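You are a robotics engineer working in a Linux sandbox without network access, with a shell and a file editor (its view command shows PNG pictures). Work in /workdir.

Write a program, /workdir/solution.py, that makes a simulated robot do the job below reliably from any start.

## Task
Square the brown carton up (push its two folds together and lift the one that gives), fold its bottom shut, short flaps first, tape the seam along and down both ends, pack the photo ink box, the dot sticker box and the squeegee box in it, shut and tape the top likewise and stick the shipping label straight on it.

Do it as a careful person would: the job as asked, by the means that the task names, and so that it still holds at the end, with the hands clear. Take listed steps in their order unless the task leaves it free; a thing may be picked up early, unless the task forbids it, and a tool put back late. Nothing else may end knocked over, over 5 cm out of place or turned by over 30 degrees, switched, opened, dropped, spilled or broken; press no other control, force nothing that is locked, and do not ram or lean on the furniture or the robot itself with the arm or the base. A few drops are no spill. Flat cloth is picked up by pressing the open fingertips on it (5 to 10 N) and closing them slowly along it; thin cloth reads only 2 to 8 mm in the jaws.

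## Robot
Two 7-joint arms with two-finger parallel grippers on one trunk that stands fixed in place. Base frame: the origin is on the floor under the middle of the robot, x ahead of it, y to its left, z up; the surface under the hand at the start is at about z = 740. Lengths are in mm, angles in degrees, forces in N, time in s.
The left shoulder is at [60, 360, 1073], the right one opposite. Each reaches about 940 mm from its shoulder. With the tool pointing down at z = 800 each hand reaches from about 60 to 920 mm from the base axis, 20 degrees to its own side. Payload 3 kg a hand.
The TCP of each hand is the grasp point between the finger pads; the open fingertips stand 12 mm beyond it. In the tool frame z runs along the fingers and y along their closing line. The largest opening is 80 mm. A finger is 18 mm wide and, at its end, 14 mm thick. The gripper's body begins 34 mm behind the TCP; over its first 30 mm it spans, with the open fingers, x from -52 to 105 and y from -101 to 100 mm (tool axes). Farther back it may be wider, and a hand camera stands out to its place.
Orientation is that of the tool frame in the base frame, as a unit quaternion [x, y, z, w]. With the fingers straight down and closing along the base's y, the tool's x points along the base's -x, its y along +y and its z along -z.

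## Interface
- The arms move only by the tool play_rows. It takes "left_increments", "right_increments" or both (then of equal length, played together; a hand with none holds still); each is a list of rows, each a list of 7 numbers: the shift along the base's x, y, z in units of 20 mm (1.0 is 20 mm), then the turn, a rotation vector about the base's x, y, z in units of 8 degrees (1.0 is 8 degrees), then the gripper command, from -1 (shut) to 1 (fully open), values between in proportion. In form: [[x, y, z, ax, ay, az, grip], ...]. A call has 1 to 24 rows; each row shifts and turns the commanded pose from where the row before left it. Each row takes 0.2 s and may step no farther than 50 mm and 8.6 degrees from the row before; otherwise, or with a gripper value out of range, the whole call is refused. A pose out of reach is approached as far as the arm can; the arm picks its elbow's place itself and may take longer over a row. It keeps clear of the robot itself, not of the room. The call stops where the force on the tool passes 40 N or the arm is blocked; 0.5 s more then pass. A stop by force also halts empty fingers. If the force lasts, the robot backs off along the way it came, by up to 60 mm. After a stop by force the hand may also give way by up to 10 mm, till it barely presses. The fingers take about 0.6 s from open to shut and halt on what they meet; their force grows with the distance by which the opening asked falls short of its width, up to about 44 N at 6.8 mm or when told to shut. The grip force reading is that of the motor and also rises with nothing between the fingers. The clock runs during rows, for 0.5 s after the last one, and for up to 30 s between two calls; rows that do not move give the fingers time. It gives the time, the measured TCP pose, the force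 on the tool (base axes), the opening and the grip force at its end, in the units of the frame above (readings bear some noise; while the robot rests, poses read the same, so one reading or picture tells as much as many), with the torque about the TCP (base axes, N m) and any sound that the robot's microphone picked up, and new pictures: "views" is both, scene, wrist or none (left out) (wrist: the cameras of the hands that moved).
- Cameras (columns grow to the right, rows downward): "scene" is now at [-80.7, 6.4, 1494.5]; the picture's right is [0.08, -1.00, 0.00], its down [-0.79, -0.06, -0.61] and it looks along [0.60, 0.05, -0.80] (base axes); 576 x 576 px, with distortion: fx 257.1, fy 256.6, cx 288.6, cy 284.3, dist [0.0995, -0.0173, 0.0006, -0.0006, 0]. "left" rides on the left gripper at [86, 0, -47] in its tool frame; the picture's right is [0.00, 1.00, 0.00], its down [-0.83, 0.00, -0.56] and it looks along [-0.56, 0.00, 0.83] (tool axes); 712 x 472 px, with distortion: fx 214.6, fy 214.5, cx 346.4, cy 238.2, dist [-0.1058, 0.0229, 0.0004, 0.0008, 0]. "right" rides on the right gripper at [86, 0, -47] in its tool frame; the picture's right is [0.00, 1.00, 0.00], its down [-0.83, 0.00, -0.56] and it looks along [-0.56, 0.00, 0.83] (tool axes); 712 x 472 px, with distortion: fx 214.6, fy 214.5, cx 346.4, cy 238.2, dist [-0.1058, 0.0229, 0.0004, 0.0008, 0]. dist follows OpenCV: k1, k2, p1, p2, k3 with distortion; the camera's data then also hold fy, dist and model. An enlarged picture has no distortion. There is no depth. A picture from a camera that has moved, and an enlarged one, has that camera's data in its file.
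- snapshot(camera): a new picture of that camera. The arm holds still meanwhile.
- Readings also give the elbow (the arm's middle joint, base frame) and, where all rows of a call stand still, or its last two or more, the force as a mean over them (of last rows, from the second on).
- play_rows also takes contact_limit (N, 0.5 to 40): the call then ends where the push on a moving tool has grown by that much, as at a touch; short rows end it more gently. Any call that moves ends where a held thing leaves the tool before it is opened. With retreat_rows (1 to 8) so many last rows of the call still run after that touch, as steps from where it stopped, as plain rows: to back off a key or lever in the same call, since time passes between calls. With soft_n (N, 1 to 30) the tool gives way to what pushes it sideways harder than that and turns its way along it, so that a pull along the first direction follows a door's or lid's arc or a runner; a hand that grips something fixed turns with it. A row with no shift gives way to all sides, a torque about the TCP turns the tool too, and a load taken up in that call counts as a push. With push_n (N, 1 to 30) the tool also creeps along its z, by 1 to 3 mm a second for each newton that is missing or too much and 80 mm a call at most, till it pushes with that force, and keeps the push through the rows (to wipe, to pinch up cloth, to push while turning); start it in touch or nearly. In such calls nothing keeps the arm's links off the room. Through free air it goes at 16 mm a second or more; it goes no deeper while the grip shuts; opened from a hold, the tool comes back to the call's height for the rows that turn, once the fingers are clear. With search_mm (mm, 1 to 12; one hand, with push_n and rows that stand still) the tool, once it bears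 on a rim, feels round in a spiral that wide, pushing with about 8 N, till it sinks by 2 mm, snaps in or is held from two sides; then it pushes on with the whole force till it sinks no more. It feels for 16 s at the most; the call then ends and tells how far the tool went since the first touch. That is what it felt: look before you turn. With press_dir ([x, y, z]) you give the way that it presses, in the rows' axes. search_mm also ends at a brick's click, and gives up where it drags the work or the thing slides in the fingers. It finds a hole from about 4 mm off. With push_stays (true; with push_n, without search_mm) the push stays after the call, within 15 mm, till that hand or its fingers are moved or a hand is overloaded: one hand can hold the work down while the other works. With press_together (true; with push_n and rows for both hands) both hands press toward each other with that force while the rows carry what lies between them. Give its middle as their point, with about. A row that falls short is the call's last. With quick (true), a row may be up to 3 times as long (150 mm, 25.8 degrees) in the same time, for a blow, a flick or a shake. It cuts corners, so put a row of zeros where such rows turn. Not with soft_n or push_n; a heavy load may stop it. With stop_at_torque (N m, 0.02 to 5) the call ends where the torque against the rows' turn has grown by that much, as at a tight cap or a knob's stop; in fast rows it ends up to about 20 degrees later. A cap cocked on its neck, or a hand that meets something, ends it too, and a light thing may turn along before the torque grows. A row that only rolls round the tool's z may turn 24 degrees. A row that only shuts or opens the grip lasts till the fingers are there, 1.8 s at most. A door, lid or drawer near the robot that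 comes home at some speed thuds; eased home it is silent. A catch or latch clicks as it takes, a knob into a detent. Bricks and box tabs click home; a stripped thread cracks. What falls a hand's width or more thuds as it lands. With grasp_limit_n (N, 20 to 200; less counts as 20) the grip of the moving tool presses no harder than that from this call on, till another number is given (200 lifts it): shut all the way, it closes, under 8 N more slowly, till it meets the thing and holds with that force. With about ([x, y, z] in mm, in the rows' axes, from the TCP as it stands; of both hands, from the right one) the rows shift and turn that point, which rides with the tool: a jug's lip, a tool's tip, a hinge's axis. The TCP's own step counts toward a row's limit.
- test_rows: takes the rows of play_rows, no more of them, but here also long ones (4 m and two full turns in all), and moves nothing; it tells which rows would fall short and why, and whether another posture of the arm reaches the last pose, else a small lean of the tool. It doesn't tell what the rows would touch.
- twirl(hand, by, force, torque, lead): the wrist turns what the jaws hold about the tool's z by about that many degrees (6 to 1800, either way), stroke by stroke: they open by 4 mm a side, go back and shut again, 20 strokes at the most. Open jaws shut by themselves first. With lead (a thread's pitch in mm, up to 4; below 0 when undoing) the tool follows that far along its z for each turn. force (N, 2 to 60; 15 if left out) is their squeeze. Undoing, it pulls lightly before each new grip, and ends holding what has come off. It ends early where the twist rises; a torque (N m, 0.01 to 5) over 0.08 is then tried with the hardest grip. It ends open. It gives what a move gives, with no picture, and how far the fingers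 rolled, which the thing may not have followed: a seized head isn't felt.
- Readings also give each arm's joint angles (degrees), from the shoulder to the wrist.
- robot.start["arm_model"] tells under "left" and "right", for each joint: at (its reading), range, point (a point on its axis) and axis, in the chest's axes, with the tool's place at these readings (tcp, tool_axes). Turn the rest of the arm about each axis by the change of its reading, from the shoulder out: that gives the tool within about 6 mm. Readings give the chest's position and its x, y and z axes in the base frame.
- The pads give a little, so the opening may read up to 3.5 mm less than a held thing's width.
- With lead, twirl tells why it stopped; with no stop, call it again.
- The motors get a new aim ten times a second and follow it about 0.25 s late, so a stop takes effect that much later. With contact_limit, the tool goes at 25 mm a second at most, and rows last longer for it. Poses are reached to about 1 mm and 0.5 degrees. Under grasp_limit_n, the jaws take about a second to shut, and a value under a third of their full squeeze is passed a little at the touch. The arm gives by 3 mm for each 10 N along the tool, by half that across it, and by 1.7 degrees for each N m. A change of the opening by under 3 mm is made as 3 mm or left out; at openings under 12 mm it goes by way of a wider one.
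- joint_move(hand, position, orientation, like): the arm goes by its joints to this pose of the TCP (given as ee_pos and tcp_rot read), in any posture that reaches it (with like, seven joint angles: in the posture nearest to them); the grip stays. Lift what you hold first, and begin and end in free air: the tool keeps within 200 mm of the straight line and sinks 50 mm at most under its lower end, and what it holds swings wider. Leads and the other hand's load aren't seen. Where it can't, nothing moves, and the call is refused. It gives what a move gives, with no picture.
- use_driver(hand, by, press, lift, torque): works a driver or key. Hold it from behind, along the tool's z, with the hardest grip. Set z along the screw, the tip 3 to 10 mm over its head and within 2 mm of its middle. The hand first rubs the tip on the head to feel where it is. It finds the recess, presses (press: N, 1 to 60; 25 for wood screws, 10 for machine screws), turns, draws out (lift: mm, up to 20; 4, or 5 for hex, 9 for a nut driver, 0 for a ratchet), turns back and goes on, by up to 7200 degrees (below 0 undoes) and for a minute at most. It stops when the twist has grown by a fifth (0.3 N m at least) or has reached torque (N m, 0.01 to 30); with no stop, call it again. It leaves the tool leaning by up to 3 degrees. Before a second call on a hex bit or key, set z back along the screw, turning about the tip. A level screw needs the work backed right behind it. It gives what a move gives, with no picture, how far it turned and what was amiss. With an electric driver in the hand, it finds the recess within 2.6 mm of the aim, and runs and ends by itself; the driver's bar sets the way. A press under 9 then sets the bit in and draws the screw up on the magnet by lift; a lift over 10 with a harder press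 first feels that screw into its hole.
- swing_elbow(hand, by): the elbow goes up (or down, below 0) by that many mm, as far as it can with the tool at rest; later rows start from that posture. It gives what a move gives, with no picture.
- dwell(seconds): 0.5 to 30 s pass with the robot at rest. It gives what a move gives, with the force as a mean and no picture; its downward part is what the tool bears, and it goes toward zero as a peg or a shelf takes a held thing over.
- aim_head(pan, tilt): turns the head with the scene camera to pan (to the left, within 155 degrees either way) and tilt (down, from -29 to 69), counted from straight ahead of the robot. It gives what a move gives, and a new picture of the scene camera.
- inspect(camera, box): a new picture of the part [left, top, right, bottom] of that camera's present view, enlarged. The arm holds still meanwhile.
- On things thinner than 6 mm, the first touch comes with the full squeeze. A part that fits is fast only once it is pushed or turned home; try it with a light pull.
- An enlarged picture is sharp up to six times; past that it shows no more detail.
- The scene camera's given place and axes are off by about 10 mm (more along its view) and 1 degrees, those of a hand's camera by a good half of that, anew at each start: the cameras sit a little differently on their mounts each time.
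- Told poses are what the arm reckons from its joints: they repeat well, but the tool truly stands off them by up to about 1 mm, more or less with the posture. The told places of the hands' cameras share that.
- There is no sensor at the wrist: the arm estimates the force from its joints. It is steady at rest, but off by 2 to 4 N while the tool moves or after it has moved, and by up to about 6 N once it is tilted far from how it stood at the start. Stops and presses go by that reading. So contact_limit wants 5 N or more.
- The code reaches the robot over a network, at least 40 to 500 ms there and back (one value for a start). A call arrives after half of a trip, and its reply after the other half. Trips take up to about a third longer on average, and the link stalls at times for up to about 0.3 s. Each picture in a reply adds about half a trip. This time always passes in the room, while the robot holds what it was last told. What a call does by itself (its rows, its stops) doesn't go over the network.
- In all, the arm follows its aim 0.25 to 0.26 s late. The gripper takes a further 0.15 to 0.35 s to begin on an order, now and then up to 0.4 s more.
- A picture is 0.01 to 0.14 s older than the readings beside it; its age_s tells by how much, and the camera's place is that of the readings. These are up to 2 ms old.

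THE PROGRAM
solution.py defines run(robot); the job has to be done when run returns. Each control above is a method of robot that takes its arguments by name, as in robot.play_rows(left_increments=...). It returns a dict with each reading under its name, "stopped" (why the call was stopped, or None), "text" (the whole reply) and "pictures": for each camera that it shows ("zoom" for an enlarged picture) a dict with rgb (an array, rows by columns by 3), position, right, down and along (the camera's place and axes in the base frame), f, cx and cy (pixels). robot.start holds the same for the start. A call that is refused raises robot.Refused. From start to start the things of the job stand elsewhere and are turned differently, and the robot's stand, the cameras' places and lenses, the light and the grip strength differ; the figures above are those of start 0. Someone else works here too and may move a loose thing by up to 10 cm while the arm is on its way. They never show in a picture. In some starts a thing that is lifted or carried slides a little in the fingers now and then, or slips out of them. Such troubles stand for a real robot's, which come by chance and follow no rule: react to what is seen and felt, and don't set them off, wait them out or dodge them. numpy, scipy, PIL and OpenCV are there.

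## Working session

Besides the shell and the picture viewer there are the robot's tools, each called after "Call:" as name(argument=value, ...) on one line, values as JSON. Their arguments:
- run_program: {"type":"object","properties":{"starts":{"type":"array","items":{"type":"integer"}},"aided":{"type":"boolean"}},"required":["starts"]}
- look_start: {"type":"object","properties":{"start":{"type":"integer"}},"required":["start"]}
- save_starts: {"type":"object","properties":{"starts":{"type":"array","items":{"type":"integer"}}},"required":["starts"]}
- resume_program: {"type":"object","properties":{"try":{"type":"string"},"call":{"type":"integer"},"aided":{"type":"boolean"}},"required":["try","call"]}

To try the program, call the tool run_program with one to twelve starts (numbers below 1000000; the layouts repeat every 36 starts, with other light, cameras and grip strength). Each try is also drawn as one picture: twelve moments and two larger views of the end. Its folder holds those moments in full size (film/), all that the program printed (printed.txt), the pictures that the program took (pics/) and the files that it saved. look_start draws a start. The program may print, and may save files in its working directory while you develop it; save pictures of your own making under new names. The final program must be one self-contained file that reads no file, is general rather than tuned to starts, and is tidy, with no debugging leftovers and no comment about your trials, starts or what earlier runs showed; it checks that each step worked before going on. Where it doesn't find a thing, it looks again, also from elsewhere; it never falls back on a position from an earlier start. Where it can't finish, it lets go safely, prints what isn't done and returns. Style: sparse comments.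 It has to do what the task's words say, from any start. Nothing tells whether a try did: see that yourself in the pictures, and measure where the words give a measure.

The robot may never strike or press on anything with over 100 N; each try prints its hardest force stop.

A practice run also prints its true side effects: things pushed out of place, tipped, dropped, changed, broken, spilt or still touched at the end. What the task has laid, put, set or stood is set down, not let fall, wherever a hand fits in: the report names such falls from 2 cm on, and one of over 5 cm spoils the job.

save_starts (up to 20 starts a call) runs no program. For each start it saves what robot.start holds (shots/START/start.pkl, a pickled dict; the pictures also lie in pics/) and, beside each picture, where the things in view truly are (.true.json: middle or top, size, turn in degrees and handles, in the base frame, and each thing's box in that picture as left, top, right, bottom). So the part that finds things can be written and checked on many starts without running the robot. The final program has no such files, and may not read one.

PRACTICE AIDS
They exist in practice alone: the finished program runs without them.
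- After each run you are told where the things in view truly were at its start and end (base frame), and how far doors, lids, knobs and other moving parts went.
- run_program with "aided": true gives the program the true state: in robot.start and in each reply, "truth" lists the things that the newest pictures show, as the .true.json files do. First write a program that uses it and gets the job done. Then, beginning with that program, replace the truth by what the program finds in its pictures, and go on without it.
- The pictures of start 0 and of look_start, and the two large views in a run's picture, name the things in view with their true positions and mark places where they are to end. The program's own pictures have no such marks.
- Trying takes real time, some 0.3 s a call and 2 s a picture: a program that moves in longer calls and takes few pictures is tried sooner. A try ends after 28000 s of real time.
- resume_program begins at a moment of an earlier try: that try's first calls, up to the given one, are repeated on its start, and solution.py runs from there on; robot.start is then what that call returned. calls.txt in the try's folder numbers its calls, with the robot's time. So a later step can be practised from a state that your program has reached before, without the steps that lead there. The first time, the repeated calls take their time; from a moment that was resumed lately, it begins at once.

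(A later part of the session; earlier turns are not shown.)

```bash
cd /workdir; cat st/*.py
```

```text
def drag(b,S):
    T=things(b.r.start); S['O']=O=A(205,-164,740)
    C=A(*T['brown carton']['centre'][:2],740); y0=T['brown carton']['yaw']
    C1=O+U*345+V*135
    def hands(C,y,z):
        u=hd(y); return dict(left=(C-u*55+Z*z,lean(u,15),0),right=(C+u*190+Z*z,lean(-u,0,False),0))
    b.quiet=True
    b.go(**hands(C,y0,50)); b.go(**hands(C,y0,20),step=10)
    b.go(**hands(C1,-45,20),step=20)
    b.go(**hands(C1,-45,50)); S['C']=C1
    state(b,'dragged',C1); print(C1)
sn=lambda a:np.sin(np.radians(a)); cs=lambda a:np.cos(np.radians(a))
def opening(b,S):
    C=S['C']; u=U
    def L(x,t,z=0):
        R=lean(u,t); return (C+u*(x-105)+Z*(2.2+18*sn(t)+z)-12*R[:,2]+9*R[:,0],R,50)
    RR=lean(-u,-4,False)
    def Rt(x,a,z=0): return (C+u*(x+105+150*cs(a)+9)+Z*(3.5+150*sn(a)+5.5+z),RR,50)
    def both(a):
        x=80*np.clip((a-25)/65,0,1)**1.3; t=6+32*np.clip((a-45)/45,0,1); sq=np.interp(a,[8,25,40],[9,3,0])
        return L(x+sq*0.8,t,np.interp(a,[10,30],[0,2.5])),Rt(x-sq*1.2,a,-8*np.clip((a-45)/45,0,1))
    def run(al):
        w=[both(a) for a in al]; b.play({'left':[x[0] for x in w],'right':[x[1] for x in w]})
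    b.quiet=True
    b.go(left=L(-12,6,25),right=Rt(12,2,25))
    b.go(left=L(-12,6,1),right=Rt(12,2),step=10)
    b.go(left=L(0,6),right=Rt(0,2),step=6)
    b.quiet=False
    b.go(*both(2),step=3)
    run(np.linspace(2,25,11)[1:])
    state(b,'a25',C+u*75)
    run(25+67*ease(14))
    state(b,'a90',C+u*75)
    b.play({'right':[Rt(80,a,-8) for a in 92-62*ease(10)]})
    b.go(right=(b.pos('right')+u*20+Z*100,),left=(b.pos('left')-u*40+Z*120,lean(u,10)))
    S['T']=state(b,'rel',C+u*75)
def stand(b,S):
    T=S['T']; f=T['brown carton back bottom flap']; al=T['brown carton left wall']['now']
    C=A(*T['brown carton']['centre'][:2],740); u=hd(T['brown carton']['yaw']); v=np.cross(Z,u)
    off=150*np.cos(np.radians(al)); hgt=150*np.sin(np.radians(al))
    p=C+u*(off/2)-v*102+Z*(f['centre'][2]-740)
    R=frame(v,-u)
    b.quiet=True
    b.go(left=(A(430,200,1050),),right=(p-v*140+u*60+Z*160,lean(v,0)@Rz(90))); J(b)
    b.go(right=(p-v*70+Z*10,R,60)); J(b)
    b.go(right=(p,R),step=20)
    b.quiet=False
    b.go(right=(None,None,0),hold=2)
    b.go(right=(p+Z*120,R))
    state(b,'lifted',C+Z*150)
    Q=Rax(u,-90); rel=-v*102+Z*(hgt/2+1.75)   # TCP from the carton's middle
    W=S['O']+U*400+V*150; S['W']=W
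    b.go(right=(W+Z*170+Q@rel,Q@R)); J(b)
    state(b,'hang',W+Z*100)
    b.go(right=(W+Z*126+Q@rel,Q@R),step=15)
    S['T']=state(b,'down',W+Z*100); print(W)
    for n,t in S['T'].items():
        if 'brown' in n: print(n,t.get('centre'),t.get('now'),t.get('pivot'))
def pinch(W,a,yaw=-45,z=0,g=0,t=18,e=62):
    u=hd(yaw); v=np.cross(Z,u); d=75*cs(a)*u+(75*sn(a)+1.75)*v
    return dict(left=(W-d-u*e+Z*(240+z),lean(u,t),g),right=(W+d+u*e+Z*(240+z),lean(-u,t),g))
def shear(b,W,a0,a1,**k):
    w=[pinch(W,a,**k) for a in a0+(a1-a0)*ease(int(abs(a1-a0)/7)+3)]
    b.play({h:[x[h] for x in w] for h in ('left','right')})
def grab(b,S):
    W=S['W']; b.quiet=True
    b.go(right=(None,None,50),hold=2)
    b.go(right=(b.pos('right')+Z*70,))
    T=state(b,'free',W+Z*100); a=T['brown carton left wall']['now']
    b.go(**pinch(W,a,z=55,g=34,e=55,t=28)); J(b)
    b.go(**pinch(W,a,g=34,e=55,t=28),step=25)
    b.go(**pinch(W,a,g=12,e=55,t=28))
    b.go(**pinch(W,a,g=12,e=75,t=28),step=10)
    b.go(**pinch(W,a,e=75,t=28)); S['a']=a
    state(b,'pinched',W+Z*100)
def where(T):
    W=(A(*T['brown carton']['centre'])+A(*T['brown carton back wall']['centre']))/2; W[2]=740
    return W,180-T['brown carton back wall']['now'],T['brown carton']['yaw']
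def both(b,w,**k): return b.play({h:[x[h] for x in w] for h in ('left','right')},**k)
def square(b,S):
    W=S['W']; a=S['a']; b.quiet=True; yaw=-60
    W1=S["O"]+U*340+V*165
    k=dict(e=75,t=28)
    both(b,[pinch(W+(W1-W)*x,a+(92-a)*x,-45+(yaw+45)*x,z=4*min(1,4*x,4-4*x),**k) for x in ease(14)]); W=S['W']=W1
    shear(b,W,92,133,yaw=yaw,**k); J(b)
    state(b,'over',W+Z*100)
    shear(b,W,133,92,yaw=yaw,**k)
    b.go(**pinch(W,92,yaw,g=40,**k))
    b.go(**pinch(W,92,yaw,g=40,z=60,e=100,t=27))
    S['W'],S['a'],S['yaw']=where(state(b,'free',W+Z*100)); S['H']=173.5
def short(b,S):
    W,s,H=S['W'],hd(S['yaw']),S['H']; b.quiet=True; t=10
    def one(h,x,z):
        d=s if h=='left' else -s
        zt=d*sn(t)-Z*cs(t); up=d*cs(t)+Z*sn(t)
        return (W+d*(x-105)+Z*(H+z)-40*up-12*zt,frame(zt,hd(S['yaw']-90)),80)
    pose=lambda x,z:{h:one(h,x,z) for h in ('left','right')}
    b.go(**pose(-30,130)); J(b)
    b.go(**pose(-25,58))
    path=[(-16,58),(-4,56),(8,52),(20,45),(30,35),(36,22),(38,8),(36,-4),(32,-13),(28,-19),(25,-22)]
    b.quiet=False
    both(b,[pose(*p) for p in path]); J(b)
    both(b,[pose(*p) for p in [(25,-15),(25,0),(25,20),(20,50),(10,90),(0,110)]])
    S['W'],S['a'],S['yaw']=where(state(b,'short',W+Z*150))
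def tip(p,R,g=0):
    return (p-12*R[:,2]+Z*(9*abs(R[2,0])+(g/2+14)*abs(R[2,1])),R,g)
def axes(S,dz=0):
    t=-hd(S['yaw']); c=np.cross(t,Z); o=S['W']+Z*(S['H']+dz)
    return t,c,lambda a,w,z:o+t*a+c*w+Z*z
FOLD=[(-20,59),(-10,59),(0,57),(10,52),(19,43),(26,33),(31,22),(35,11),(37,4),(37,1)]
def long(b,S):
    t,c,P=axes(S,3.5); b.quiet=True
    R0=lean(c,4); RL=S['RL']=lean(Rz(25)@-c,45); RR=lean(c,25)
    b.go(right=tip(P(0,-36,110),R0,80),left=tip(P(70,130,100),RL)); J(b)
    b.go(right=tip(P(0,-36,-19),R0,80),left=tip(P(70,110,58),RL),step=30); b.quiet=False
    b.play({'left':[tip(P(70,75-x,z),RL) for x,z in FOLD]})
    b.go(left=tip(P(70,38,-4),RL),right=tip(P(-5,-36,100),R0,80)); b.quiet=True
    b.go(right=tip(P(-50,-120,90),RR))
    b.go(right=tip(P(-50,-105,58),RR)); b.quiet=False
    b.play({'right':[tip(P(-50,x-75,z),RR) for x,z in FOLD+[(37,-1)]]}); J(b)
    state(b,'near',S['W']+Z*150); b.quiet=True
    b.go(left=tip(P(70,38,35),RL,70))
    b.go(left=tip(P(52,0,35),RL,70)); b.quiet=False
    b.go(left=tip(P(52,0,-4),RL,70),step=15)
    b.go(right=tip(P(-120,-80,150),RR))
    S['W'],S['a'],S['yaw']=where(state(b,'held',S['W']+Z*150))
GX,LAM=35,30
def gunpose(P,s,psi):
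    x=-cs(psi)*s-sn(psi)*Z; y=-sn(psi)*s+cs(psi)*Z; z=np.cross(x,y)
    return P-(235-GX)*x+33*y, frame(-z*cs(LAM)+x*sn(LAM),-x),0
SWEEP=[(-150,-10,102),(-112,-46,108),(-112,5,108),(-105,9,80),(-40,10,80),(110,9,75),(135,14,60),(130,-4,36),(114,-55,34),(124,-58,64)]
def gun(b,S):
    G=S['O']+A(622,-399,29)+hd(50)*GX; R=lean(hd(50),LAM); b.quiet=True
    t,c,P=axes(S,7); path=[gunpose(P(a,0,z),t,psi) for a,z,psi in SWEEP]; up=(G+Z*300-hd(50)*100,R,0)
    via=gunpose(P(-200,0,40),Rz(-45)@t,90); print([round(glide(*x)[3]) for x in ((up,via),(via,path[0]))])
    ready(b,'right',[(G+Z*200-hd(50)*40,R,60),(G,R),up,via]+path,avoid=False)
    b.go(right=(G+Z*40,R,60))
    b.go(right=(G,R,60),step=15); b.quiet=False
    b.go(right=(G,R,0),hold=2); b.quiet=True
    b.go(right=up); J(b)
    b.go(right=via); J(b)
    ready(b,'right',path,avoid=False); J(b)
def park(b,S):
    G=S['O']+A(622,-399,29)+hd(50)*GX; R=lean(hd(50),LAM); b.quiet=True
    t,c,P=axes(S,7); b.go(right=gunpose(P(-200,0,40),Rz(-45)@t,90))
    b.go(right=(G+Z*300-hd(50)*100,R,0)); J(b)
    b.go(right=(G+Z*40,R,0)); b.quiet=False
    b.go(right=(G+Z*1.5,R,0),step=8)
    b.go(right=(None,None,60),hold=2); b.quiet=True
    b.go(right=(G+Z*220-hd(50)*60,R,60)); print(things(b.r.snapshot(camera='scene')).get('red tape gun'))
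def roller(s,psi,N,T=2):
    # s: length along the tape from the seam's middle; an edge counts as 20
    k=np.sign(s); e=abs(s)-108.5; nu=k*90*np.clip(e/20,0,1)
    n=A(sn(nu),cs(nu)); p=A(k*min(abs(s),108.5),-max(e-20,0))+12*n
    F=N*n-T*A(n[1],-n[0]); x=A(-cs(psi),-sn(psi)); y=A(-sn(psi),cs(psi))
    r=(235-GX)*y+33*x; M=F@r-3.5*(125-GX)*cs(psi)
    return p-0.25*(F+A(0,-3.5))-4.4e-5*M*r
def tape(b,S):
    t,c,P=axes(S,7); b.quiet=True; RL=S['RL']
    g=lambda a,z,psi:gunpose(P(a,0,z),t,psi)
    def run(*K):
        W=[]
        for k0,k1 in zip(K,K[1:]):
            n=int(max(abs(k1[0]-k0[0])/(3.5 if 108<abs(k0[0]+k1[0])/2<129 else 9),abs(k1[1]-k0[1])/5))+1
            for i in range(n):
                k=A(*k0)+(A(*k1)-k0)*(i+1)/n; W.append(g(*roller(*k),k[1]))
        b.play({'right':W}); print('  ',K[-1],roller(*K[-1]).round(1),b.force('right').round(),b.last['right_torque'],b.last['right_grip_width'],b.force('left').round())
    b.go(right=g(-135,-48,108))
    run((-178,108,-6,0),(-177,108,0,0),(-176,108,4.5,0))
    run((-176,108,4.5),(-128.5,108,4.5))
    run((-128.5,108,4.5),(-118,92,4.5),(-108.5,80,9),(-40,80,11))
    b.go(left=tip(P(55,10,25),RL,70)); b.go(left=tip(P(40,58,20),RL)); b.go(left=tip(P(40,58,-10),RL),step=8); J(b)
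    run((-40,80,11),(60,78,11),(108.5,76,10)); state(b,'top',P(0,0,0),50)
def tape2(b,S):
    t,c,P=axes(S,7); b.quiet=True; RL=S['RL']
    g=lambda a,z,psi:gunpose(P(a,0,z),t,psi)
    def run(*K):
        W=[]
        for k0,k1 in zip(K,K[1:]):
            n=int(max(abs(k1[0]-k0[0])/(3.5 if 108<abs(k0[0]+k1[0])/2<129 else 9),abs(k1[1]-k0[1])/5))+1
            for i in range(n):
                k=A(*k0)+(A(*k1)-k0)*(i+1)/n; W.append(g(*roller(*k),k[1]))
        b.play({'right':W}); print('  ',K[-1],roller(*K[-1]).round(1),b.force('right').round(),b.last['right_torque'],b.last['right_grip_width'],b.force('left').round())
    for K in ([(119,9,75),(124,9,73),(130,11,68),(135,13,60)],[(136,10,52),(135,6,44),(134,2,38),(132,-2,34),(128,-3,34)],[(124,-3,34),(120,-3,34),(117,-3,34),(114.5,-3,34)]):
        b.play({'right':[g(*k) for k in K]}); print('  ',K[-1],b.force('right').round(),b.last['right_torque'],b.last['right_grip_width'])
    run((138,34,7),(160,34,7))
    run((160,34,7),(190,34,7)); J(b); state(b,'wall',P(60,0,0),50)
    for k in ((119,-58,46),(121,-58,56),(123,-58,64)):
        b.go(right=g(*k),turn=5); print('  ',k,b.force('right').round(),b.last['right_torque'],b.last['right_grip_width'])
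    J(b); b.go(right=g(150,-45,60)); b.go(right=g(150,60,75))
    b.go(right=g(-120,90,95)); b.go(left=(b.pos('left')+Z*80+t*100,))
    S['W'],S['a'],S['yaw']=where(state(b,'taped',P(0,0,0),50))
HANDS=('left','right')
def clamp(h,M,yaw,phi,tau,squeeze):
    t=-hd(yaw); d=-t if h=='left' else t; up=Rax(t,phi)@Z
    R=frame(d*cs(tau)-up*sn(tau),-up)
    return M-d*(108.5-squeeze+9*abs(sn(tau)))-12*R[:,2],R,80
def flippath(h,W0,y0,W1,y1,squeeze):
    Wm=(W0+W1)/2; out=[]
    for k in ease(9): out.append(clamp(h,W0+(Wm-W0)*k*k+Z*(100+110*k),y0+(-90-y0)*k,0,46-10*k,squeeze))
    for k in ease(27): out.append(clamp(h,Wm+Z*210,-90,180*k,36-66*k,squeeze))
    for k in 1-ease(10): out.append(clamp(h,W1+(Wm-W1)*k*k+Z*(94+116*k),y1+(-90-y1)*k,180,6*k-36,squeeze))
    return out
def flip(b,S):
    W0,a,y0=where(state(b,'',S['W']+Z*100)); y0+=(a-90)/2; W1=S['O']+U*410+V*150; y1=-66; b.quiet=True
    at=lambda s,z=0:{h:clamp(h,W0+Z*(100+z),y0,0,46,s) for h in HANDS}
    for h in HANDS: ready(b,h,[at(-50,110)[h],at(0)[h]]+flippath(h,W0,y0,W1,y1,0)[::3])
    b.go(**at(-20)); J(b); b.quiet=False
    b.go(**at(0),step=10); b.go(**at(6),step=3)
    w={h:flippath(h,W0,y0,W1,y1,6) for h in HANDS}
    b.play(w); state(b,'flip',W0+Z*150)
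    at=lambda s,z=0:{h:clamp(h,W1+Z*(85+z),y1,180,-36,s) for h in HANDS}
    b.go(**at(4),step=3); b.go(**at(-5),step=5); b.quiet=True; J(b)
    b.go(**at(-50,30)); b.go(**at(-70,200))
    S['W'],S['a'],S['yaw']=where(state(b,'flipped',W1+Z*100)); print(S['W'],W1)
def flarepose(h,S,longs,phi,up=0):
    t,c,P=axes(S); k=1 if h=='left' else -1; r=54
    d=-k*c if longs else k*t
    R=lean(c,0) if not longs else lean(-t,35,False) if h=='left' else Rax(t,-10)@lean(t,0,False)
    p=P(15*longs,0,3.5*longs)+d*((76.75 if longs else 106.75)+r*sn(phi)-2*cs(phi))+Z*(r*cs(phi)+2*sn(phi)+9*abs(R[2,0])+up)
    return p+40*R[:,1]*np.sign(R[:,1]@d)-12*R[:,2],R,80
def flare(b,S):
    S['H']=101.5; b.quiet=True
    for longs,far in ((0,118),(1,118)):
        at=lambda phi,up=0:{h:flarepose(h,S,longs,phi,up) for h in HANDS}
        for h in HANDS: ready(b,h,[at(-12,90)[h],at(0)[h],at(far)[h]])
        b.go(**at(-12),step=25); J(b); b.quiet=False
        both(b,[at(x) for x in -12+(far+12)*ease(14)]); state(b,'out',S['W']+Z*100)
        both(b,[at(x) for x in far-75*ease(7)]); b.quiet=True
        b.go(**at(far-75,100))
        S['W'],S['a'],S['yaw']=where(state(b,'flared',S['W']+Z*100))
ITEMS={'photo ink box':(105,42,42),'dot sticker box':(58,56,38),'squeegee box':(90,54,24)}
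def putpose(S,size,depth,roll,a,base,off,lam=20):
    t,c,P=axes(S); l,w,h=size; Q=Rax(c,roll); R=Q@lean(c,lam,False)
    tip_=S['W']+t*a+Z*(base+w/2*abs(sn(roll))+h/2*cs(roll))+Q@(Z*(h/2-depth)+c*off)
    return tip_-12*R[:,2],R
def block(p,yaw,size): return A(p[0],p[1],740+size[2]/2),Rz(yaw),A(*size)/2
def pack(b,S):
    b.quiet=True; T=things(b.r.start); lam=14
    b.go(left=(A(400,200,1150),))
    for name,depth,roll,a,base,off in (('squeegee box',13,0,0,13,5),('photo ink box',14,24,57,14,5),('dot sticker box',15,0,0,37,5)):
        size=ITEMS[name]; it=T[name]; B=plates(S['W'],S['yaw'],(-55,-55),(-55,-55))
        B['feeder']=block(T['label feeder']['centre'],T['label feeder']['yaw'],(120,118,75))
        put=putpose(S,size,depth,roll,a,base,off,lam); over=(put[0]+Z*170,put[1]); C=[]
        print(name,clear(put+(size[1]+10,),B))
        for k in (0,180):
            d=hd(it['yaw']+k); R=lean(d,lam,False); p=A(*it['centre'][:2],740+size[2]-depth)+d*off-12*R[:,2]
            path=[(p+Z*200,R,80),(p,R),(p+Z*200,R),over,put]; ch=chain(b,'right')
            sc=ch.follow(between(path),ch.postures(*path[0][:2],b.q('right')))[1].max(); gap=clear((p,R,80),B)[0]
            C.append((min(sc,25)+min(gap[0],20)*2,k,sc,gap,path))
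        _,k,sc,gap,path=max(C,key=lambda c:c[0]); print([c[1:4] for c in C]); p,R=path[1]
        ready(b,'right',path); b.go(right=(p+Z*30,R,80)); b.go(right=(p,R,80),step=15); b.go(right=(p,R,0),hold=2); b.show(['right'])
        b.go(right=path[2]); b.go(right=over); b.snap('right'); b.go(right=(put[0]+Z*70,)); b.quiet=False
        b.go(right=put,step=10,contact_limit=8); b.go(right=(None,None,size[1]+10),hold=2); b.quiet=True; b.snap('right')
        b.go(right=(put[0]+Z*60,),step=20); b.go(right=over)
        print(things(b.r.snapshot(camera='right')).get(name)); state(b,'packed',S['W']+Z*100)
def run(robot):
    stages(robot,[park,flip,flare,pack],first='park',run='039_start1')
```

```bash
cd /workdir; cat dev/cam.py dev/off.py dev/lg.py dev/mont.py dev/fake.py; ls runs | tail; ls runs/044_start1 | head -30; nproc; free -g
```

```text
def rays(pic,uv):
    uv=np.asarray(uv,float).reshape(-1,2)
    K=np.array([[pic['f'],0,pic['cx']],[0,pic.get('fy',pic['f']),pic['cy']],[0,0,1]])
    n=cv2.undistortPointsIter(uv.reshape(-1,1,2),K,np.array(pic.get('dist',np.zeros(5)),float),None,None,(cv2.TERM_CRITERIA_COUNT,40,0)).reshape(-1,2)
    return n[:,:1]*np.array(pic['right'])+n[:,1:]*np.array(pic['down'])+np.array(pic['along'])
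def onplane(pic,uv,z):
    d=rays(pic,uv); o=np.array(pic['position'])
    return o+d*((z-o[2])/d[:,2])[:,None]
def project(pic,P):
    P=np.asarray(P,float); d=P-np.array(pic['position'])
    w=d@np.array(pic['along']); w=np.where(w>1,w,np.nan)
    x,y=d@np.array(pic['right'])/w,d@np.array(pic['down'])/w
    k1,k2,p1,p2,_=pic.get('dist',np.zeros(5)); r=x*x+y*y; g=1+k1*r+k2*r*r
    g=np.where(r<(6 if k1<0 else 3.2),g,np.nan) if k1 else g
    x,y=x*g+2*p1*x*y+p2*(r+2*x*x),y*g+p1*(r+2*y*y)+2*p2*x*y
    return np.stack([pic['f']*x+pic['cx'],pic.get('fy',pic['f'])*y+pic['cy']],-1)
def zoomat(b,cam,P,half):
    pic=b.snap(cam); u,v=project(pic,P); h,w=pic['rgb'].shape[:2]
    hv=half*h/w
    u=np.clip(u,half,w-half); v=np.clip(v,hv,h-hv)
    return b.zoom(cam,[int(u-half),int(v-hv),int(u+half),int(v+hv)])
Z=A(0,0,1)
def things(r): 
    t=r['truth']; t=t['things'] if isinstance(t,dict) else t
    return {x['name']:x for x in t}
def state(b,tag='',P=None,half=70):
    if P is not None and hasattr(b,'scene'):
        u,v=project(b.scene,P)
        r=b.r.inspect(camera='scene',box=[int(u-half),int(v-half),int(u+half),int(v+half)])
    else:
        r=b.r.snapshot(camera='scene'); b.scene=r['pictures']['scene']
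        if P is not None: return state(b,tag,P,half)
    T=things(r)
    c=T.get('brown carton',{})
    print(tag,c.get('centre'),c.get('yaw'),c.get('tilt'),' '.join('%s%.0f'%(''.join(w[0] for w in n.split()[2:]).replace('b','k',1 if 'back' in n else 0),t['now']) for n,t in sorted(T.items()) if 'brown' in n and 'now' in t))
    return T
def hd(a): return A(np.cos(np.radians(a)),np.sin(np.radians(a)),0)
def lean(toward,t,camera_away=True):
    t=np.radians(t); z=toward*np.sin(t)-Z*np.cos(t)
    x=-toward*np.cos(t)-Z*np.sin(t)
    return frame(z,x if camera_away else -x)
U=A(1,-1,0)/2**.5; V=A(1,1,0)/2**.5
def tilt(d,t,up=True):
    t=np.radians(t); z=d*np.cos(t)-Z*np.sin(t); return frame(z,(d*np.sin(t)+Z*np.cos(t))*(1 if up else -1))
def jm(b,h,p,R,like=None):
    kw={} if like is None else {'like':[float(x) for x in like]}
    b.last=b.r.joint_move(hand=h,position=[float(x) for x in p],orientation=list(Rot.from_matrix(R).as_quat()),**kw)
    b.cmd[h]=(b.pos(h),b.rot(h)); b.show([h]); print('  q',np.round(b.last[h+'_joint angles']))
def J(b): print('  q',*[np.round(b.last[h+'_joint angles']).astype(int) for h in ('left','right')])
class Count:
    def __init__(s,r,n): s.r=r; s.n=n; s.start=r.start; s.Refused=r.Refused
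    def __getattr__(s,k):
        f=getattr(s.r,k)
        def g(**kw):
            x=f(**kw); s.n+=1
            open('log.jsonl','a').write(json.dumps([s.n,k,{a:v for a,v in kw.items()},{a:v for a,v in x.items() if a not in ('pictures','truth','text')},x.get('text','') if x.get('stopped') or 'sound' in x.get('text','') else ''],default=lambda o:np.asarray(o).tolist())+'\n')
            for key in x:
                if 'sound' in key or 'heard' in key: print('  SOUND',x[key])
            return x
        return g
def stages(robot,L,first=None,run=None,upto=None,n=None):
    import pickle
    S={'n':0}
    if first: S=pickle.load(open('/workdir/runs/%s/%s.pkl'%(run,first),'rb'))
    b=Bot(Count(robot,n or S['n']))
    if n: b.grip,b.scene=S['grip'],S['scene']
    elif first: b.cmd,b.grip,b.scene=S['cmd'],S['grip'],S['scene']
    else: b.scene={k:v for k,v in robot.start['pictures']['scene'].items() if k!='rgb'}
    names=[f.__name__ for f in L]
    for f in L[names.index(first)+1 if first else 0:]:
        try:
            if f(b,S) is False: break
        except RuntimeError as e:
            import traceback; print('ABORT',e,[x.line[:90] for x in traceback.extract_tb(e.__traceback__) if x.name==f.__name__]); J(b); state(b,'abort',S.get('W',S['C'])+Z*100); break
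        S.update(n=b.r.n,cmd=b.cmd,grip=b.grip,scene=b.scene); pickle.dump(S,open(f.__name__+'.pkl','wb'))
        print('==',f.__name__,'call',b.r.n,'real %.0f'%(time.time()-T00))
        if f.__name__==upto: break
import pickle,glob,os
for f in ['lib0.py','kin.py','cam.py']: exec(open('/workdir/dev/'+f).read())
np.set_printoptions(precision=1,suppress=True,linewidth=180)
def start(s): return pickle.load(open(f'/workdir/shots/{s}/start.pkl','rb'))
def truth(s):
    T={}
    for c in ['scene','left','right']:
        for t in json.load(open(f'/workdir/shots/{s}/pics/000_{c}.true.json'))['things']: T[t['name']]=t
    return T
def load(f):
    f=f[:-4] if f.endswith('.png') else f
    p=json.load(open(f+'.json')); p['rgb']=cv2.imread(f+'.png')[:,:,::-1].copy()
    for k in ('position','right','down','along'): p[k]=np.array(p[k])
    return p
def ortho(pic,o,ex,ey,w,h,res=1.0):
    X,Y=np.meshgrid(np.arange(0,w,res),np.arange(0,h,res))
    uv=np.nan_to_num(project(pic,np.asarray(o,float)+X[...,None]*np.asarray(ex)+Y[...,None]*np.asarray(ey)),nan=-9).astype(np.float32)
    return cv2.remap(pic['rgb'],uv[...,0],uv[...,1],cv2.INTER_LINEAR)
def show(im): cv2.imwrite('/workdir/pics/m.png',im[:,:,::-1])
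S0=start(0)
ARM={h:Arm(S0['arm_model'][h],np.array(S0['chest position'])) for h in ('left','right')}
U=A(1,-1,0)/2**.5; V=A(1,1,0)/2**.5
CORNERS=[A(205,-23,740),A(205,-164,740),A(276,-94,740),A(276,48,740),A(240,83,740),A(240,-129,740)]
def seeds(h):
    sg=1 if h=='right' else -1
    out=[]
    for q1,q3 in [(0,0),(-40,50),(40,-50),(-70,80),(70,-80)]:
        for q5 in (-90,0,90):
            for q7 in (-160,-45,70): out.append([q1,20,q3,110,q5,60,q7])
    return out
def track(h,poses,q):
    a=ARM[h]; Q=[]; worst=0
    for i,(p,R) in enumerate(poses):
        if i:
            p0,R0=poses[i-1]; rv=Rot.from_matrix(R@R0.T).as_rotvec()
            n=int(max(np.linalg.norm(p-p0)/80,np.linalg.norm(rv)/0.35))+1
            for k in range(1,n):
                q,e=a.ik(p0+(p-p0)*k/n,Rot.from_rotvec(rv*k/n).as_matrix()@R0,q,12,0.15); worst=max(worst,e)
        q,e=a.ik(p,R,q,60 if i==0 else 25,0.15); Q.append(q); worst=max(worst,e)
        if worst>8: break
    return np.array(Q),worst
def best(h,poses,sd=None):
    res=[]; seen=[]
    for s in (sd or seeds(h)):
        q,e=ARM[h].ik(*poses[0],s,50,0.15)
        if e>3 or any(abs(q-x).max()<25 for x in seen): continue
        seen.append(q)
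        Q,w=track(h,poses,q)
        if w<8:
            el=min(ARM[h].fk(x)[2][3][2] for x in Q)
            res.append((min(min(ARM[h].margin(x).min() for x in Q),25)+min(el-1150,0)*0.1+el*0.005,min(ARM[h].margin(x).min() for x in Q),el,Q))
    return max(res,key=lambda r:r[0]) if res else None
def rep(tag,h,f,cs=CORNERS,v=0):
    o=[]
    for C in cs:
        r=best(h,f(C)); o.append('--' if r is None else '%d/%d'%(r[1],r[2]))
        if v and r is not None and C is cs[0]: print(r[3].round())
    print(tag,h,' '.join(o))
import json,sys,glob,numpy as np
d=sys.argv[1]; d=sorted(glob.glob('/workdir/runs/*'))[-1] if d=='-' else glob.glob('/workdir/runs/%s*'%d)[0]
a,b=int(sys.argv[2]),int(sys.argv[3]); hs=sys.argv[4:] or ['left','right']
for l in open(d+'/log.jsonl'):
    n,k,kw,x,t=json.loads(l)
    if a<=n<=b and 'left_ee_pos' in x:
        print(n,k,x['t'],*['%s %s F%s q%s w%s'%(h[0],x[h+'_ee_pos'],np.round(x[h+'_wrist_force']).astype(int),np.round(x[h+'_joint angles']).astype(int),x[h+'_grip_width']) for h in hs],x['stopped'],{k:v for k,v in x.items() if not k.startswith(('left_','right_','chest','head','left joints','right joints')) and k not in('t','stopped')})
import sys,glob
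from PIL import Image, ImageDraw
# mont.py cols width files...
cols=int(sys.argv[1]); w=int(sys.argv[2]); fs=[f for a in sys.argv[3:] for f in sorted(glob.glob(a))]
ims=[Image.open(f).convert('RGB') for f in fs]
ims=[i.resize((w,int(i.height*w/i.width)),Image.LANCZOS) for i in ims]
rows=[ims[i:i+cols] for i in range(0,len(ims),cols)]
H=[max(i.height for i in r) for r in rows]
W=Image.new('RGB',(cols*w,sum(H))); y=0;k=0
for r,h in zip(rows,H):
    for j,i in enumerate(r):
        W.paste(i,(j*w,y)); ImageDraw.Draw(W).text((j*w+3,y+3),fs[k].split('/')[-1],fill=(255,255,0)); k+=1
    y+=h
W.save('/workdir/pics/m.png'); print(W.size,len(fs))
exec(open('/workdir/dev/bik.py').read())
exec(open('/workdir/dev/plan.py').read())
class Fake:
    Refused=Exception
    def __init__(s,q,g=None):
        s.q={h:np.array(q[h],float) for h in ARM}; s.g=dict(g or {'left':80,'right':80}); s.t=0
        s.cmd={h:ARM[h].fk(s.q[h])[:2] for h in ARM}; s.reset(); s.start=dict(s.read(),arm_model=S0['arm_model']); s.start['chest position']=S0['chest position']
    def reset(s): s.mg={h:(99,0) for h in ARM}; s.gp=(999,); s.err=0; s.low=2000
    def read(s):
        o={'t':s.t,'stopped':None,'text':''}
        for h in ARM:
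            p,R=s.cmd[h]; o.update({h+'_ee_pos':list(p.round(1)),h+'_tcp_rot':list(Rot.from_matrix(R).as_quat()),h+'_wrist_force':[0,0,0],h+'_grip_width':s.g[h],h+'_joint angles':list(s.q[h])})
        return o
    def note(s):
        for h in ARM:
            m=ARM[h].margin(s.q[h]); s.mg[h]=min(s.mg[h],(int(m.min()),int(m.argmin())+1))
        s.gp=min(s.gp,gap(s.q['left'],s.q['right'],s.g['left'],s.g['right'])+(round(s.t,1),))
    def play_rows(s,**kw):
        rows={h:np.array(kw[h+'_increments']) for h in ARM if h+'_increments' in kw}; n=len(next(iter(rows.values())))
        for i in range(n):
            for h in rows:
                r=rows[h][i]; assert np.linalg.norm(r[:3])<=2.5 and (np.linalg.norm(r[3:6])<=8.6/8 or np.linalg.norm(np.cross(r[3:6],s.cmd[h][1][:,2]))<0.02),'step %s'%r
                p,R=s.cmd[h]; s.cmd[h]=p+r[:3]*20,Rot.from_rotvec(np.radians(r[3:6]*8)).as_matrix()@R; s.g[h]=(r[6]+1)*40
                q,e,_=step(ARM[h],s.cmd[h][0][None],s.cmd[h][1][None],s.q[h][None],2); s.q[h]=q[0]; s.err=max(s.err,e[0])
            s.t+=0.2
            if i%2 or i==n-1: s.note()
        s.t+=0.8; return s.read()
    def joint_move(s,hand,position,orientation,like):
        s.q[hand]=np.array(like); s.cmd[hand]=A(*position),Rot.from_quat(orientation).as_matrix(); s.t+=3; return s.read()
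    def dwell(s,seconds): s.t+=seconds; return s.read()
    def rep(s,tag):
        print('%-10s t%3.0f err%3.0f L%s R%s gap%s'%(tag,s.t,s.err,s.mg['left'],s.mg['right'],s.gp),s.q['left'].round().astype(int),s.q['right'].round().astype(int)); s.reset()
def lastq(run,n=None):
    L=[l for l in map(json.loads,open(glob.glob('/workdir/runs/%s*/log.jsonl'%run)[0])) if 'left_joint angles' in l[3] and (n is None or l[0]<=n)]
    return {h:L[-1][3][h+'_joint angles'] for h in ARM}
035_start1
036_start1
037_start1
038_start1
039_start1
040_start1
041_start1
042_start1
043_start1
044_start1
calls.txt
film
film.png
flare.pkl
flip.pkl
log.jsonl
pack.pkl
pics
printed.txt
solution.py
2
               total        used        free      shared  buff/cache   available
Mem:               3           0           3           0           0           3
Swap:              0           0           0
```

```bash
cd /workdir; tail -60 runs/044_start1/printed.txt; ls shots/1 shots/1/pics; cat shots/1/pics/*scene*.true.json | head -150
```

```text
t218.4 l [549.2, -230.2, 832.9] F[-3  1 -1] w80 | r [654.1, -468.2, 833.0] F[0 2 0] w80 
  q [ 46  50   8  84 127  10  38] [-53  63  44  79   1  86  52]
flipped [671.0, -319.0, 792.0] -68.0 90 ktf1 kw92 ftf0 lbf90 ltf-1 lw88 rbf90 rtf-0 rw88
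[ 600.5 -350.   740. ] [ 600.97979746 -347.84776311  740.        ]
== flip call 113 real 58
  ready left direct 14 False
   jm 30 of 30 [ 62.  48. -20.  60.  15.  75.  66.]
t225.4 l [550.3, -225.8, 995.3] F[ 2  1 -2] w80 
  q [ 60.  47. -18.  60.  14.  74.  66.]
  ready right direct 21 False
  q [ 60  52 -16  66  14  64  66] [-64  37  58 113 -40  52  -7]
t235.7 l [527.3, -168.3, 833.0] F[-3  4  2] w80 | r [675.0, -536.5, 832.9] F[ 2 -3  4] w79 
out [672.0, -321.0, 792.0] -69.0 90 ktf1 kw92 ftf0 lbf90 ltf-119 lw88 rbf90 rtf-117 rw88
t238.3 l [532.5, -181.9, 895.1] F[-2  2 -1] w80 | r [669.9, -522.4, 895.6] F[0 0 0] w80 
flared [671.0, -320.0, 792.0] -69.0 90 ktf1 kw92 ftf0 lbf90 ltf-63 lw88 rbf90 rtf-61 rw88
  ready left direct 28 True
  ready right direct -36 False
   jm -18 of -18 [-63.  73.  95. 108. -76.  80. 114.]
   refused it found no way there; nothing moved
   jm -18 of -18 [-62.  81. 100. 107. -83.  88. 115.]
   refused it found no way there; nothing moved
   jm -23 of -18 [-63.  48.  81. 110. -54.  61. 107.]
   refused it found no way there; nothing moved
  q [  39   57   27   72  -29   22 -178] [ 39  26 -35 115  29  37  54]
t261.3 l [436.2, -391.1, 839.7] F[-3  2  6] w80 | r [749.3, -280.4, 844.0] F[5 1 3] w79 
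out [671.0, -321.0, 792.0] -69.0 90 kbf90 ktf-117 kw92 fbf90 ftf-120 lbf90 ltf-63 lw88 rbf90 rw88
t264.0 l [450.5, -385.3, 899.7] F[ 0  1 -2] w80 | r [735.2, -286.1, 905.3] F[ 0 -1 -1] w80 
flared [670.0, -322.0, 792.0] -69.0 90 kbf90 ktf-62 kw92 fbf90 ftf-63 lbf90 ltf-63 lw88 rtf-61 rw88
== flare call 131 real 121
squeegee box [(-1, 'cam', 'farflap'), (0, 'cam', 'farwall'), (4, 'body', 'Lwall')]
[(0, np.float64(9.905291974247476), (46, 'body', 'Lflap')), (180, np.float64(30.0), (36, 'body', 'feeder'))]
  ready right direct -10 False
   jm 30 of 30 [ -1.  45.  38.  76. -40.  77. -51.]
t274.8 r [715.8, -87.3, 962.3] F[ 0 -1  1] w80 
  q [  0.  44.  36.  77. -38.  76. -51.]
t281.5 r [716.7, -87.1, 763.4] F[0 0 0] w52 
t293.3 r [601.7, -351.5, 776.2] F[0 0 1] w52 
t295.1 r [601.6, -351.6, 775.7] F[0 0 2] w65 
{'name': 'squeegee box', 'centre': [599.0, -353.0, 756.0], 'size': [90.0, 54.0, 24.0], 'yaw': -159.0, 'tilt': 0, 'foot_top_z': [744.0, 768.0]}
packed [670.0, -322.0, 792.0] -69.0 90 kbf90 ktf-62 kw92 fbf90 ftf-63 ltf-63 lw88 rbf90 rtf-61 rw88
photo ink box [(2, 'cam', 'farflap'), (5, 'body', 'Lflap'), (9, 'block', 'nearflap')]
[(0, np.float64(14.274219181226982), (27, 'body', 'Lflap')), (180, np.float64(5.5511318117032715), (40, 'body', 'nearflap'))]
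  ready right direct 6 False
   jm 14 of 14 [-116.   27.  148.  154.  -18.   64.    0.]
t305.9 r [344.7, -193.7, 979.5] F[-1  0  0] w65 
  q [-112.   28.  144.  154.  -20.   65.    2.]
t312.8 r [344.6, -193.7, 780.4] F[ 1  0 -1] w42 
t326.1 r [583.5, -304.8, 798.5] F[1 1 0] w42 
t327.7 r [583.5, -304.9, 798.5] F[1 1 1] w52 
{'name': 'photo ink box', 'centre': [573.0, -290.0, 768.0], 'size': [105.0, 42.0, 42.0], 'yaw': 21.0, 'tilt': 0, 'foot_top_z': [747.0, 789.0]}
packed [670.0, -322.0, 792.0] -69.0 90 kbf90 ktf-62 kw92 fbf90 ftf-63 lbf90 ltf-63 lw88 rtf-61 rw88
dot sticker box [(4, 'body', 'Lwall'), (5, 'body', 'Lflap'), (5, 'body', 'Rwall')]
[(0, np.float64(30.0), (6, 'body', 'feeder')), (180, np.float64(28.934497368721225), (20, 'body', 'feeder'))]
  ready right direct 29 False
t341.3 r [435.8, -48.2, 774.5] F[1 1 0] w56 
t352.0 r [601.1, -350.9, 810.6] F[0 0 0] w56 
t353.8 r [601.1, -351.0, 810.6] F[0 0 1] w66 
{'name': 'dot sticker box', 'centre': [600.0, -352.0, 787.0], 'size': [58.0, 56.0, 38.0], 'yaw': -159.0, 'tilt': 0, 'foot_top_z': [768.0, 806.0]}
packed [670.0, -322.0, 792.0] -69.0 90 kbf90 ktf-62 kw92 fbf90 ftf-63 ltf-63 lw88 rbf90 rtf-61 rw88
== pack call 179 real 260
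shots/1:
pics
start.pkl

shots/1/pics:
000_left.json
000_left.png
000_left.true.json
000_right.json
000_right.png
000_right.true.json
000_scene.json
000_scene.png
000_scene.true.json
{"time_s": 0.0, "things": [{"name": "brown carton", "centre": [562.0, -244.0, 742.0], "size": [210.0, 101.0, 4.0], "yaw": -45.0, "tilt": 0, "foot_top_z": [740.0, 743.0]}, {"name": "photo ink box", "centre": [346.0, -192.0, 761.0], "size": [105.0, 42.0, 42.0], "yaw": -134.0, "tilt": 0, "foot_top_z": [740.0, 782.0], "box": [311, 302, 340, 327]}, {"name": "brown carton inside", "top": [531.0, -275.0, 818.0], "size": [198.0, 138.0], "yaw": -45.0}, {"name": "dot sticker box", "centre": [436.0, -50.0, 759.0], "size": [58.0, 56.0, 38.0], "yaw": -100.0, "tilt": 0, "foot_top_z": [740.0, 778.0], "box": [282, 292, 297, 308]}, {"name": "squeegee box", "centre": [716.0, -85.0, 752.0], "size": [90.0, 54.0, 24.0], "yaw": 94.0, "tilt": 0, "foot_top_z": [740.0, 764.0], "box": [282, 250, 300, 262]}, {"name": "shipping label", "centre": [548.0, 11.0, 815.0], "size": [76.0, 114.0, 0.0], "yaw": -45.0, "tilt": 0, "foot_top_z": [814.0, 816.0], "box": [259, 262, 289, 284]}, {"name": "label feeder", "centre": [566.0, 29.0, 777.0], "size": [120.0, 118.0, 75.0], "yaw": -45.0, "tilt": 0, "foot_top_z": [740.0, 815.0], "box": [251, 258, 286, 293]}, {"name": "brown carton back bottom flap", "centre": [605.0, -413.0, 751.0], "handles": [[608.0, -458.0, 751.0]], "moves": "turns", "axis": [0.71, -0.71, 0.0], "pivot": [632.0, -386.0, 751.0], "now": 0.0, "shut_open": [90.0, 0.0], "box": [342, 252, 375, 283]}, {"name": "brown carton front bottom flap", "centre": [499.0, -307.0, 742.0], "handles": [[454.0, -304.0, 742.0]], "moves": "turns", "axis": [-0.71, 0.71, 0.0], "pivot": [526.0, -280.0, 742.0], "now": 0.0, "shut_open": [90.0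, 0.0], "box": [324, 275, 361, 304]}, {"name": "brown carton left bottom flap", "centre": [481.0, -283.0, 748.0], "handles": [[477.0, -321.0, 749.0]], "moves": "turns", "axis": [0.71, -0.71, 0.03], "pivot": [508.0, -256.0, 748.0], "now": 0.0, "shut_open": [90.0, 0.0], "box": [323, 275, 354, 304]}, {"name": "brown carton left top flap", "centre": [601.0, -163.0, 748.0], "handles": [[622.0, -142.0, 748.0]], "moves": "turns", "axis": [-0.71, 0.71, -0.03], "pivot": [574.0, -190.0, 748.0], "now": 0.0, "shut_open": [90.0, 0.0], "box": [294, 260, 323, 284]}, {"name": "brown carton back wall", "centre": [668.0, -350.0, 751.0], "moves": "turns", "axis": [-0.71, -0.71, 0.0], "pivot": [742.0, -424.0, 749.0], "now": 178.0, "shut_open": [90.0, 0.0], "box": [323, 244, 362, 276]}, {"name": "brown carton front top flap", "centre": [625.0, -181.0, 742.0], "handles": [[646.0, -160.0, 742.0]], "moves": "turns", "axis": [0.71, -0.71, 0.0], "pivot": [598.0, -208.0, 742.0], "now": 0.0, "shut_open": [90.0, 0.0]}, {"name": "light switch rocker", "centre": [872.0, 165.0, 1193.0], "handles": [[873.0, 166.0, 1173.0]], "moves": "turns", "axis": [0.71, -0.71, 0.0], "pivot": [873.0, 166.0, 1193.0], "now": 7.0, "shut_open": [-7.0, 7.0], "box": [215, 137, 227, 148]}, {"name": "brown carton left wall", "centre": [541.0, -223.0, 748.0], "moves": "turns", "axis": [-0.71, -0.71, 0.0], "pivot": [594.0, -276.0, 749.0], "now": 2.0, "shut_open": [90.0, 0.0], "box": [305, 266, 340, 295]}, {"name": "carton leaflet", "centre": [915.0, -40.0, 873.0], "size": [420.0, 193.0, 265.0], "yaw": -45.0, "tilt": 0, "foot_top_z": [740.0, 1005.0], "box": [236, 170, 315, 261]}]}
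```

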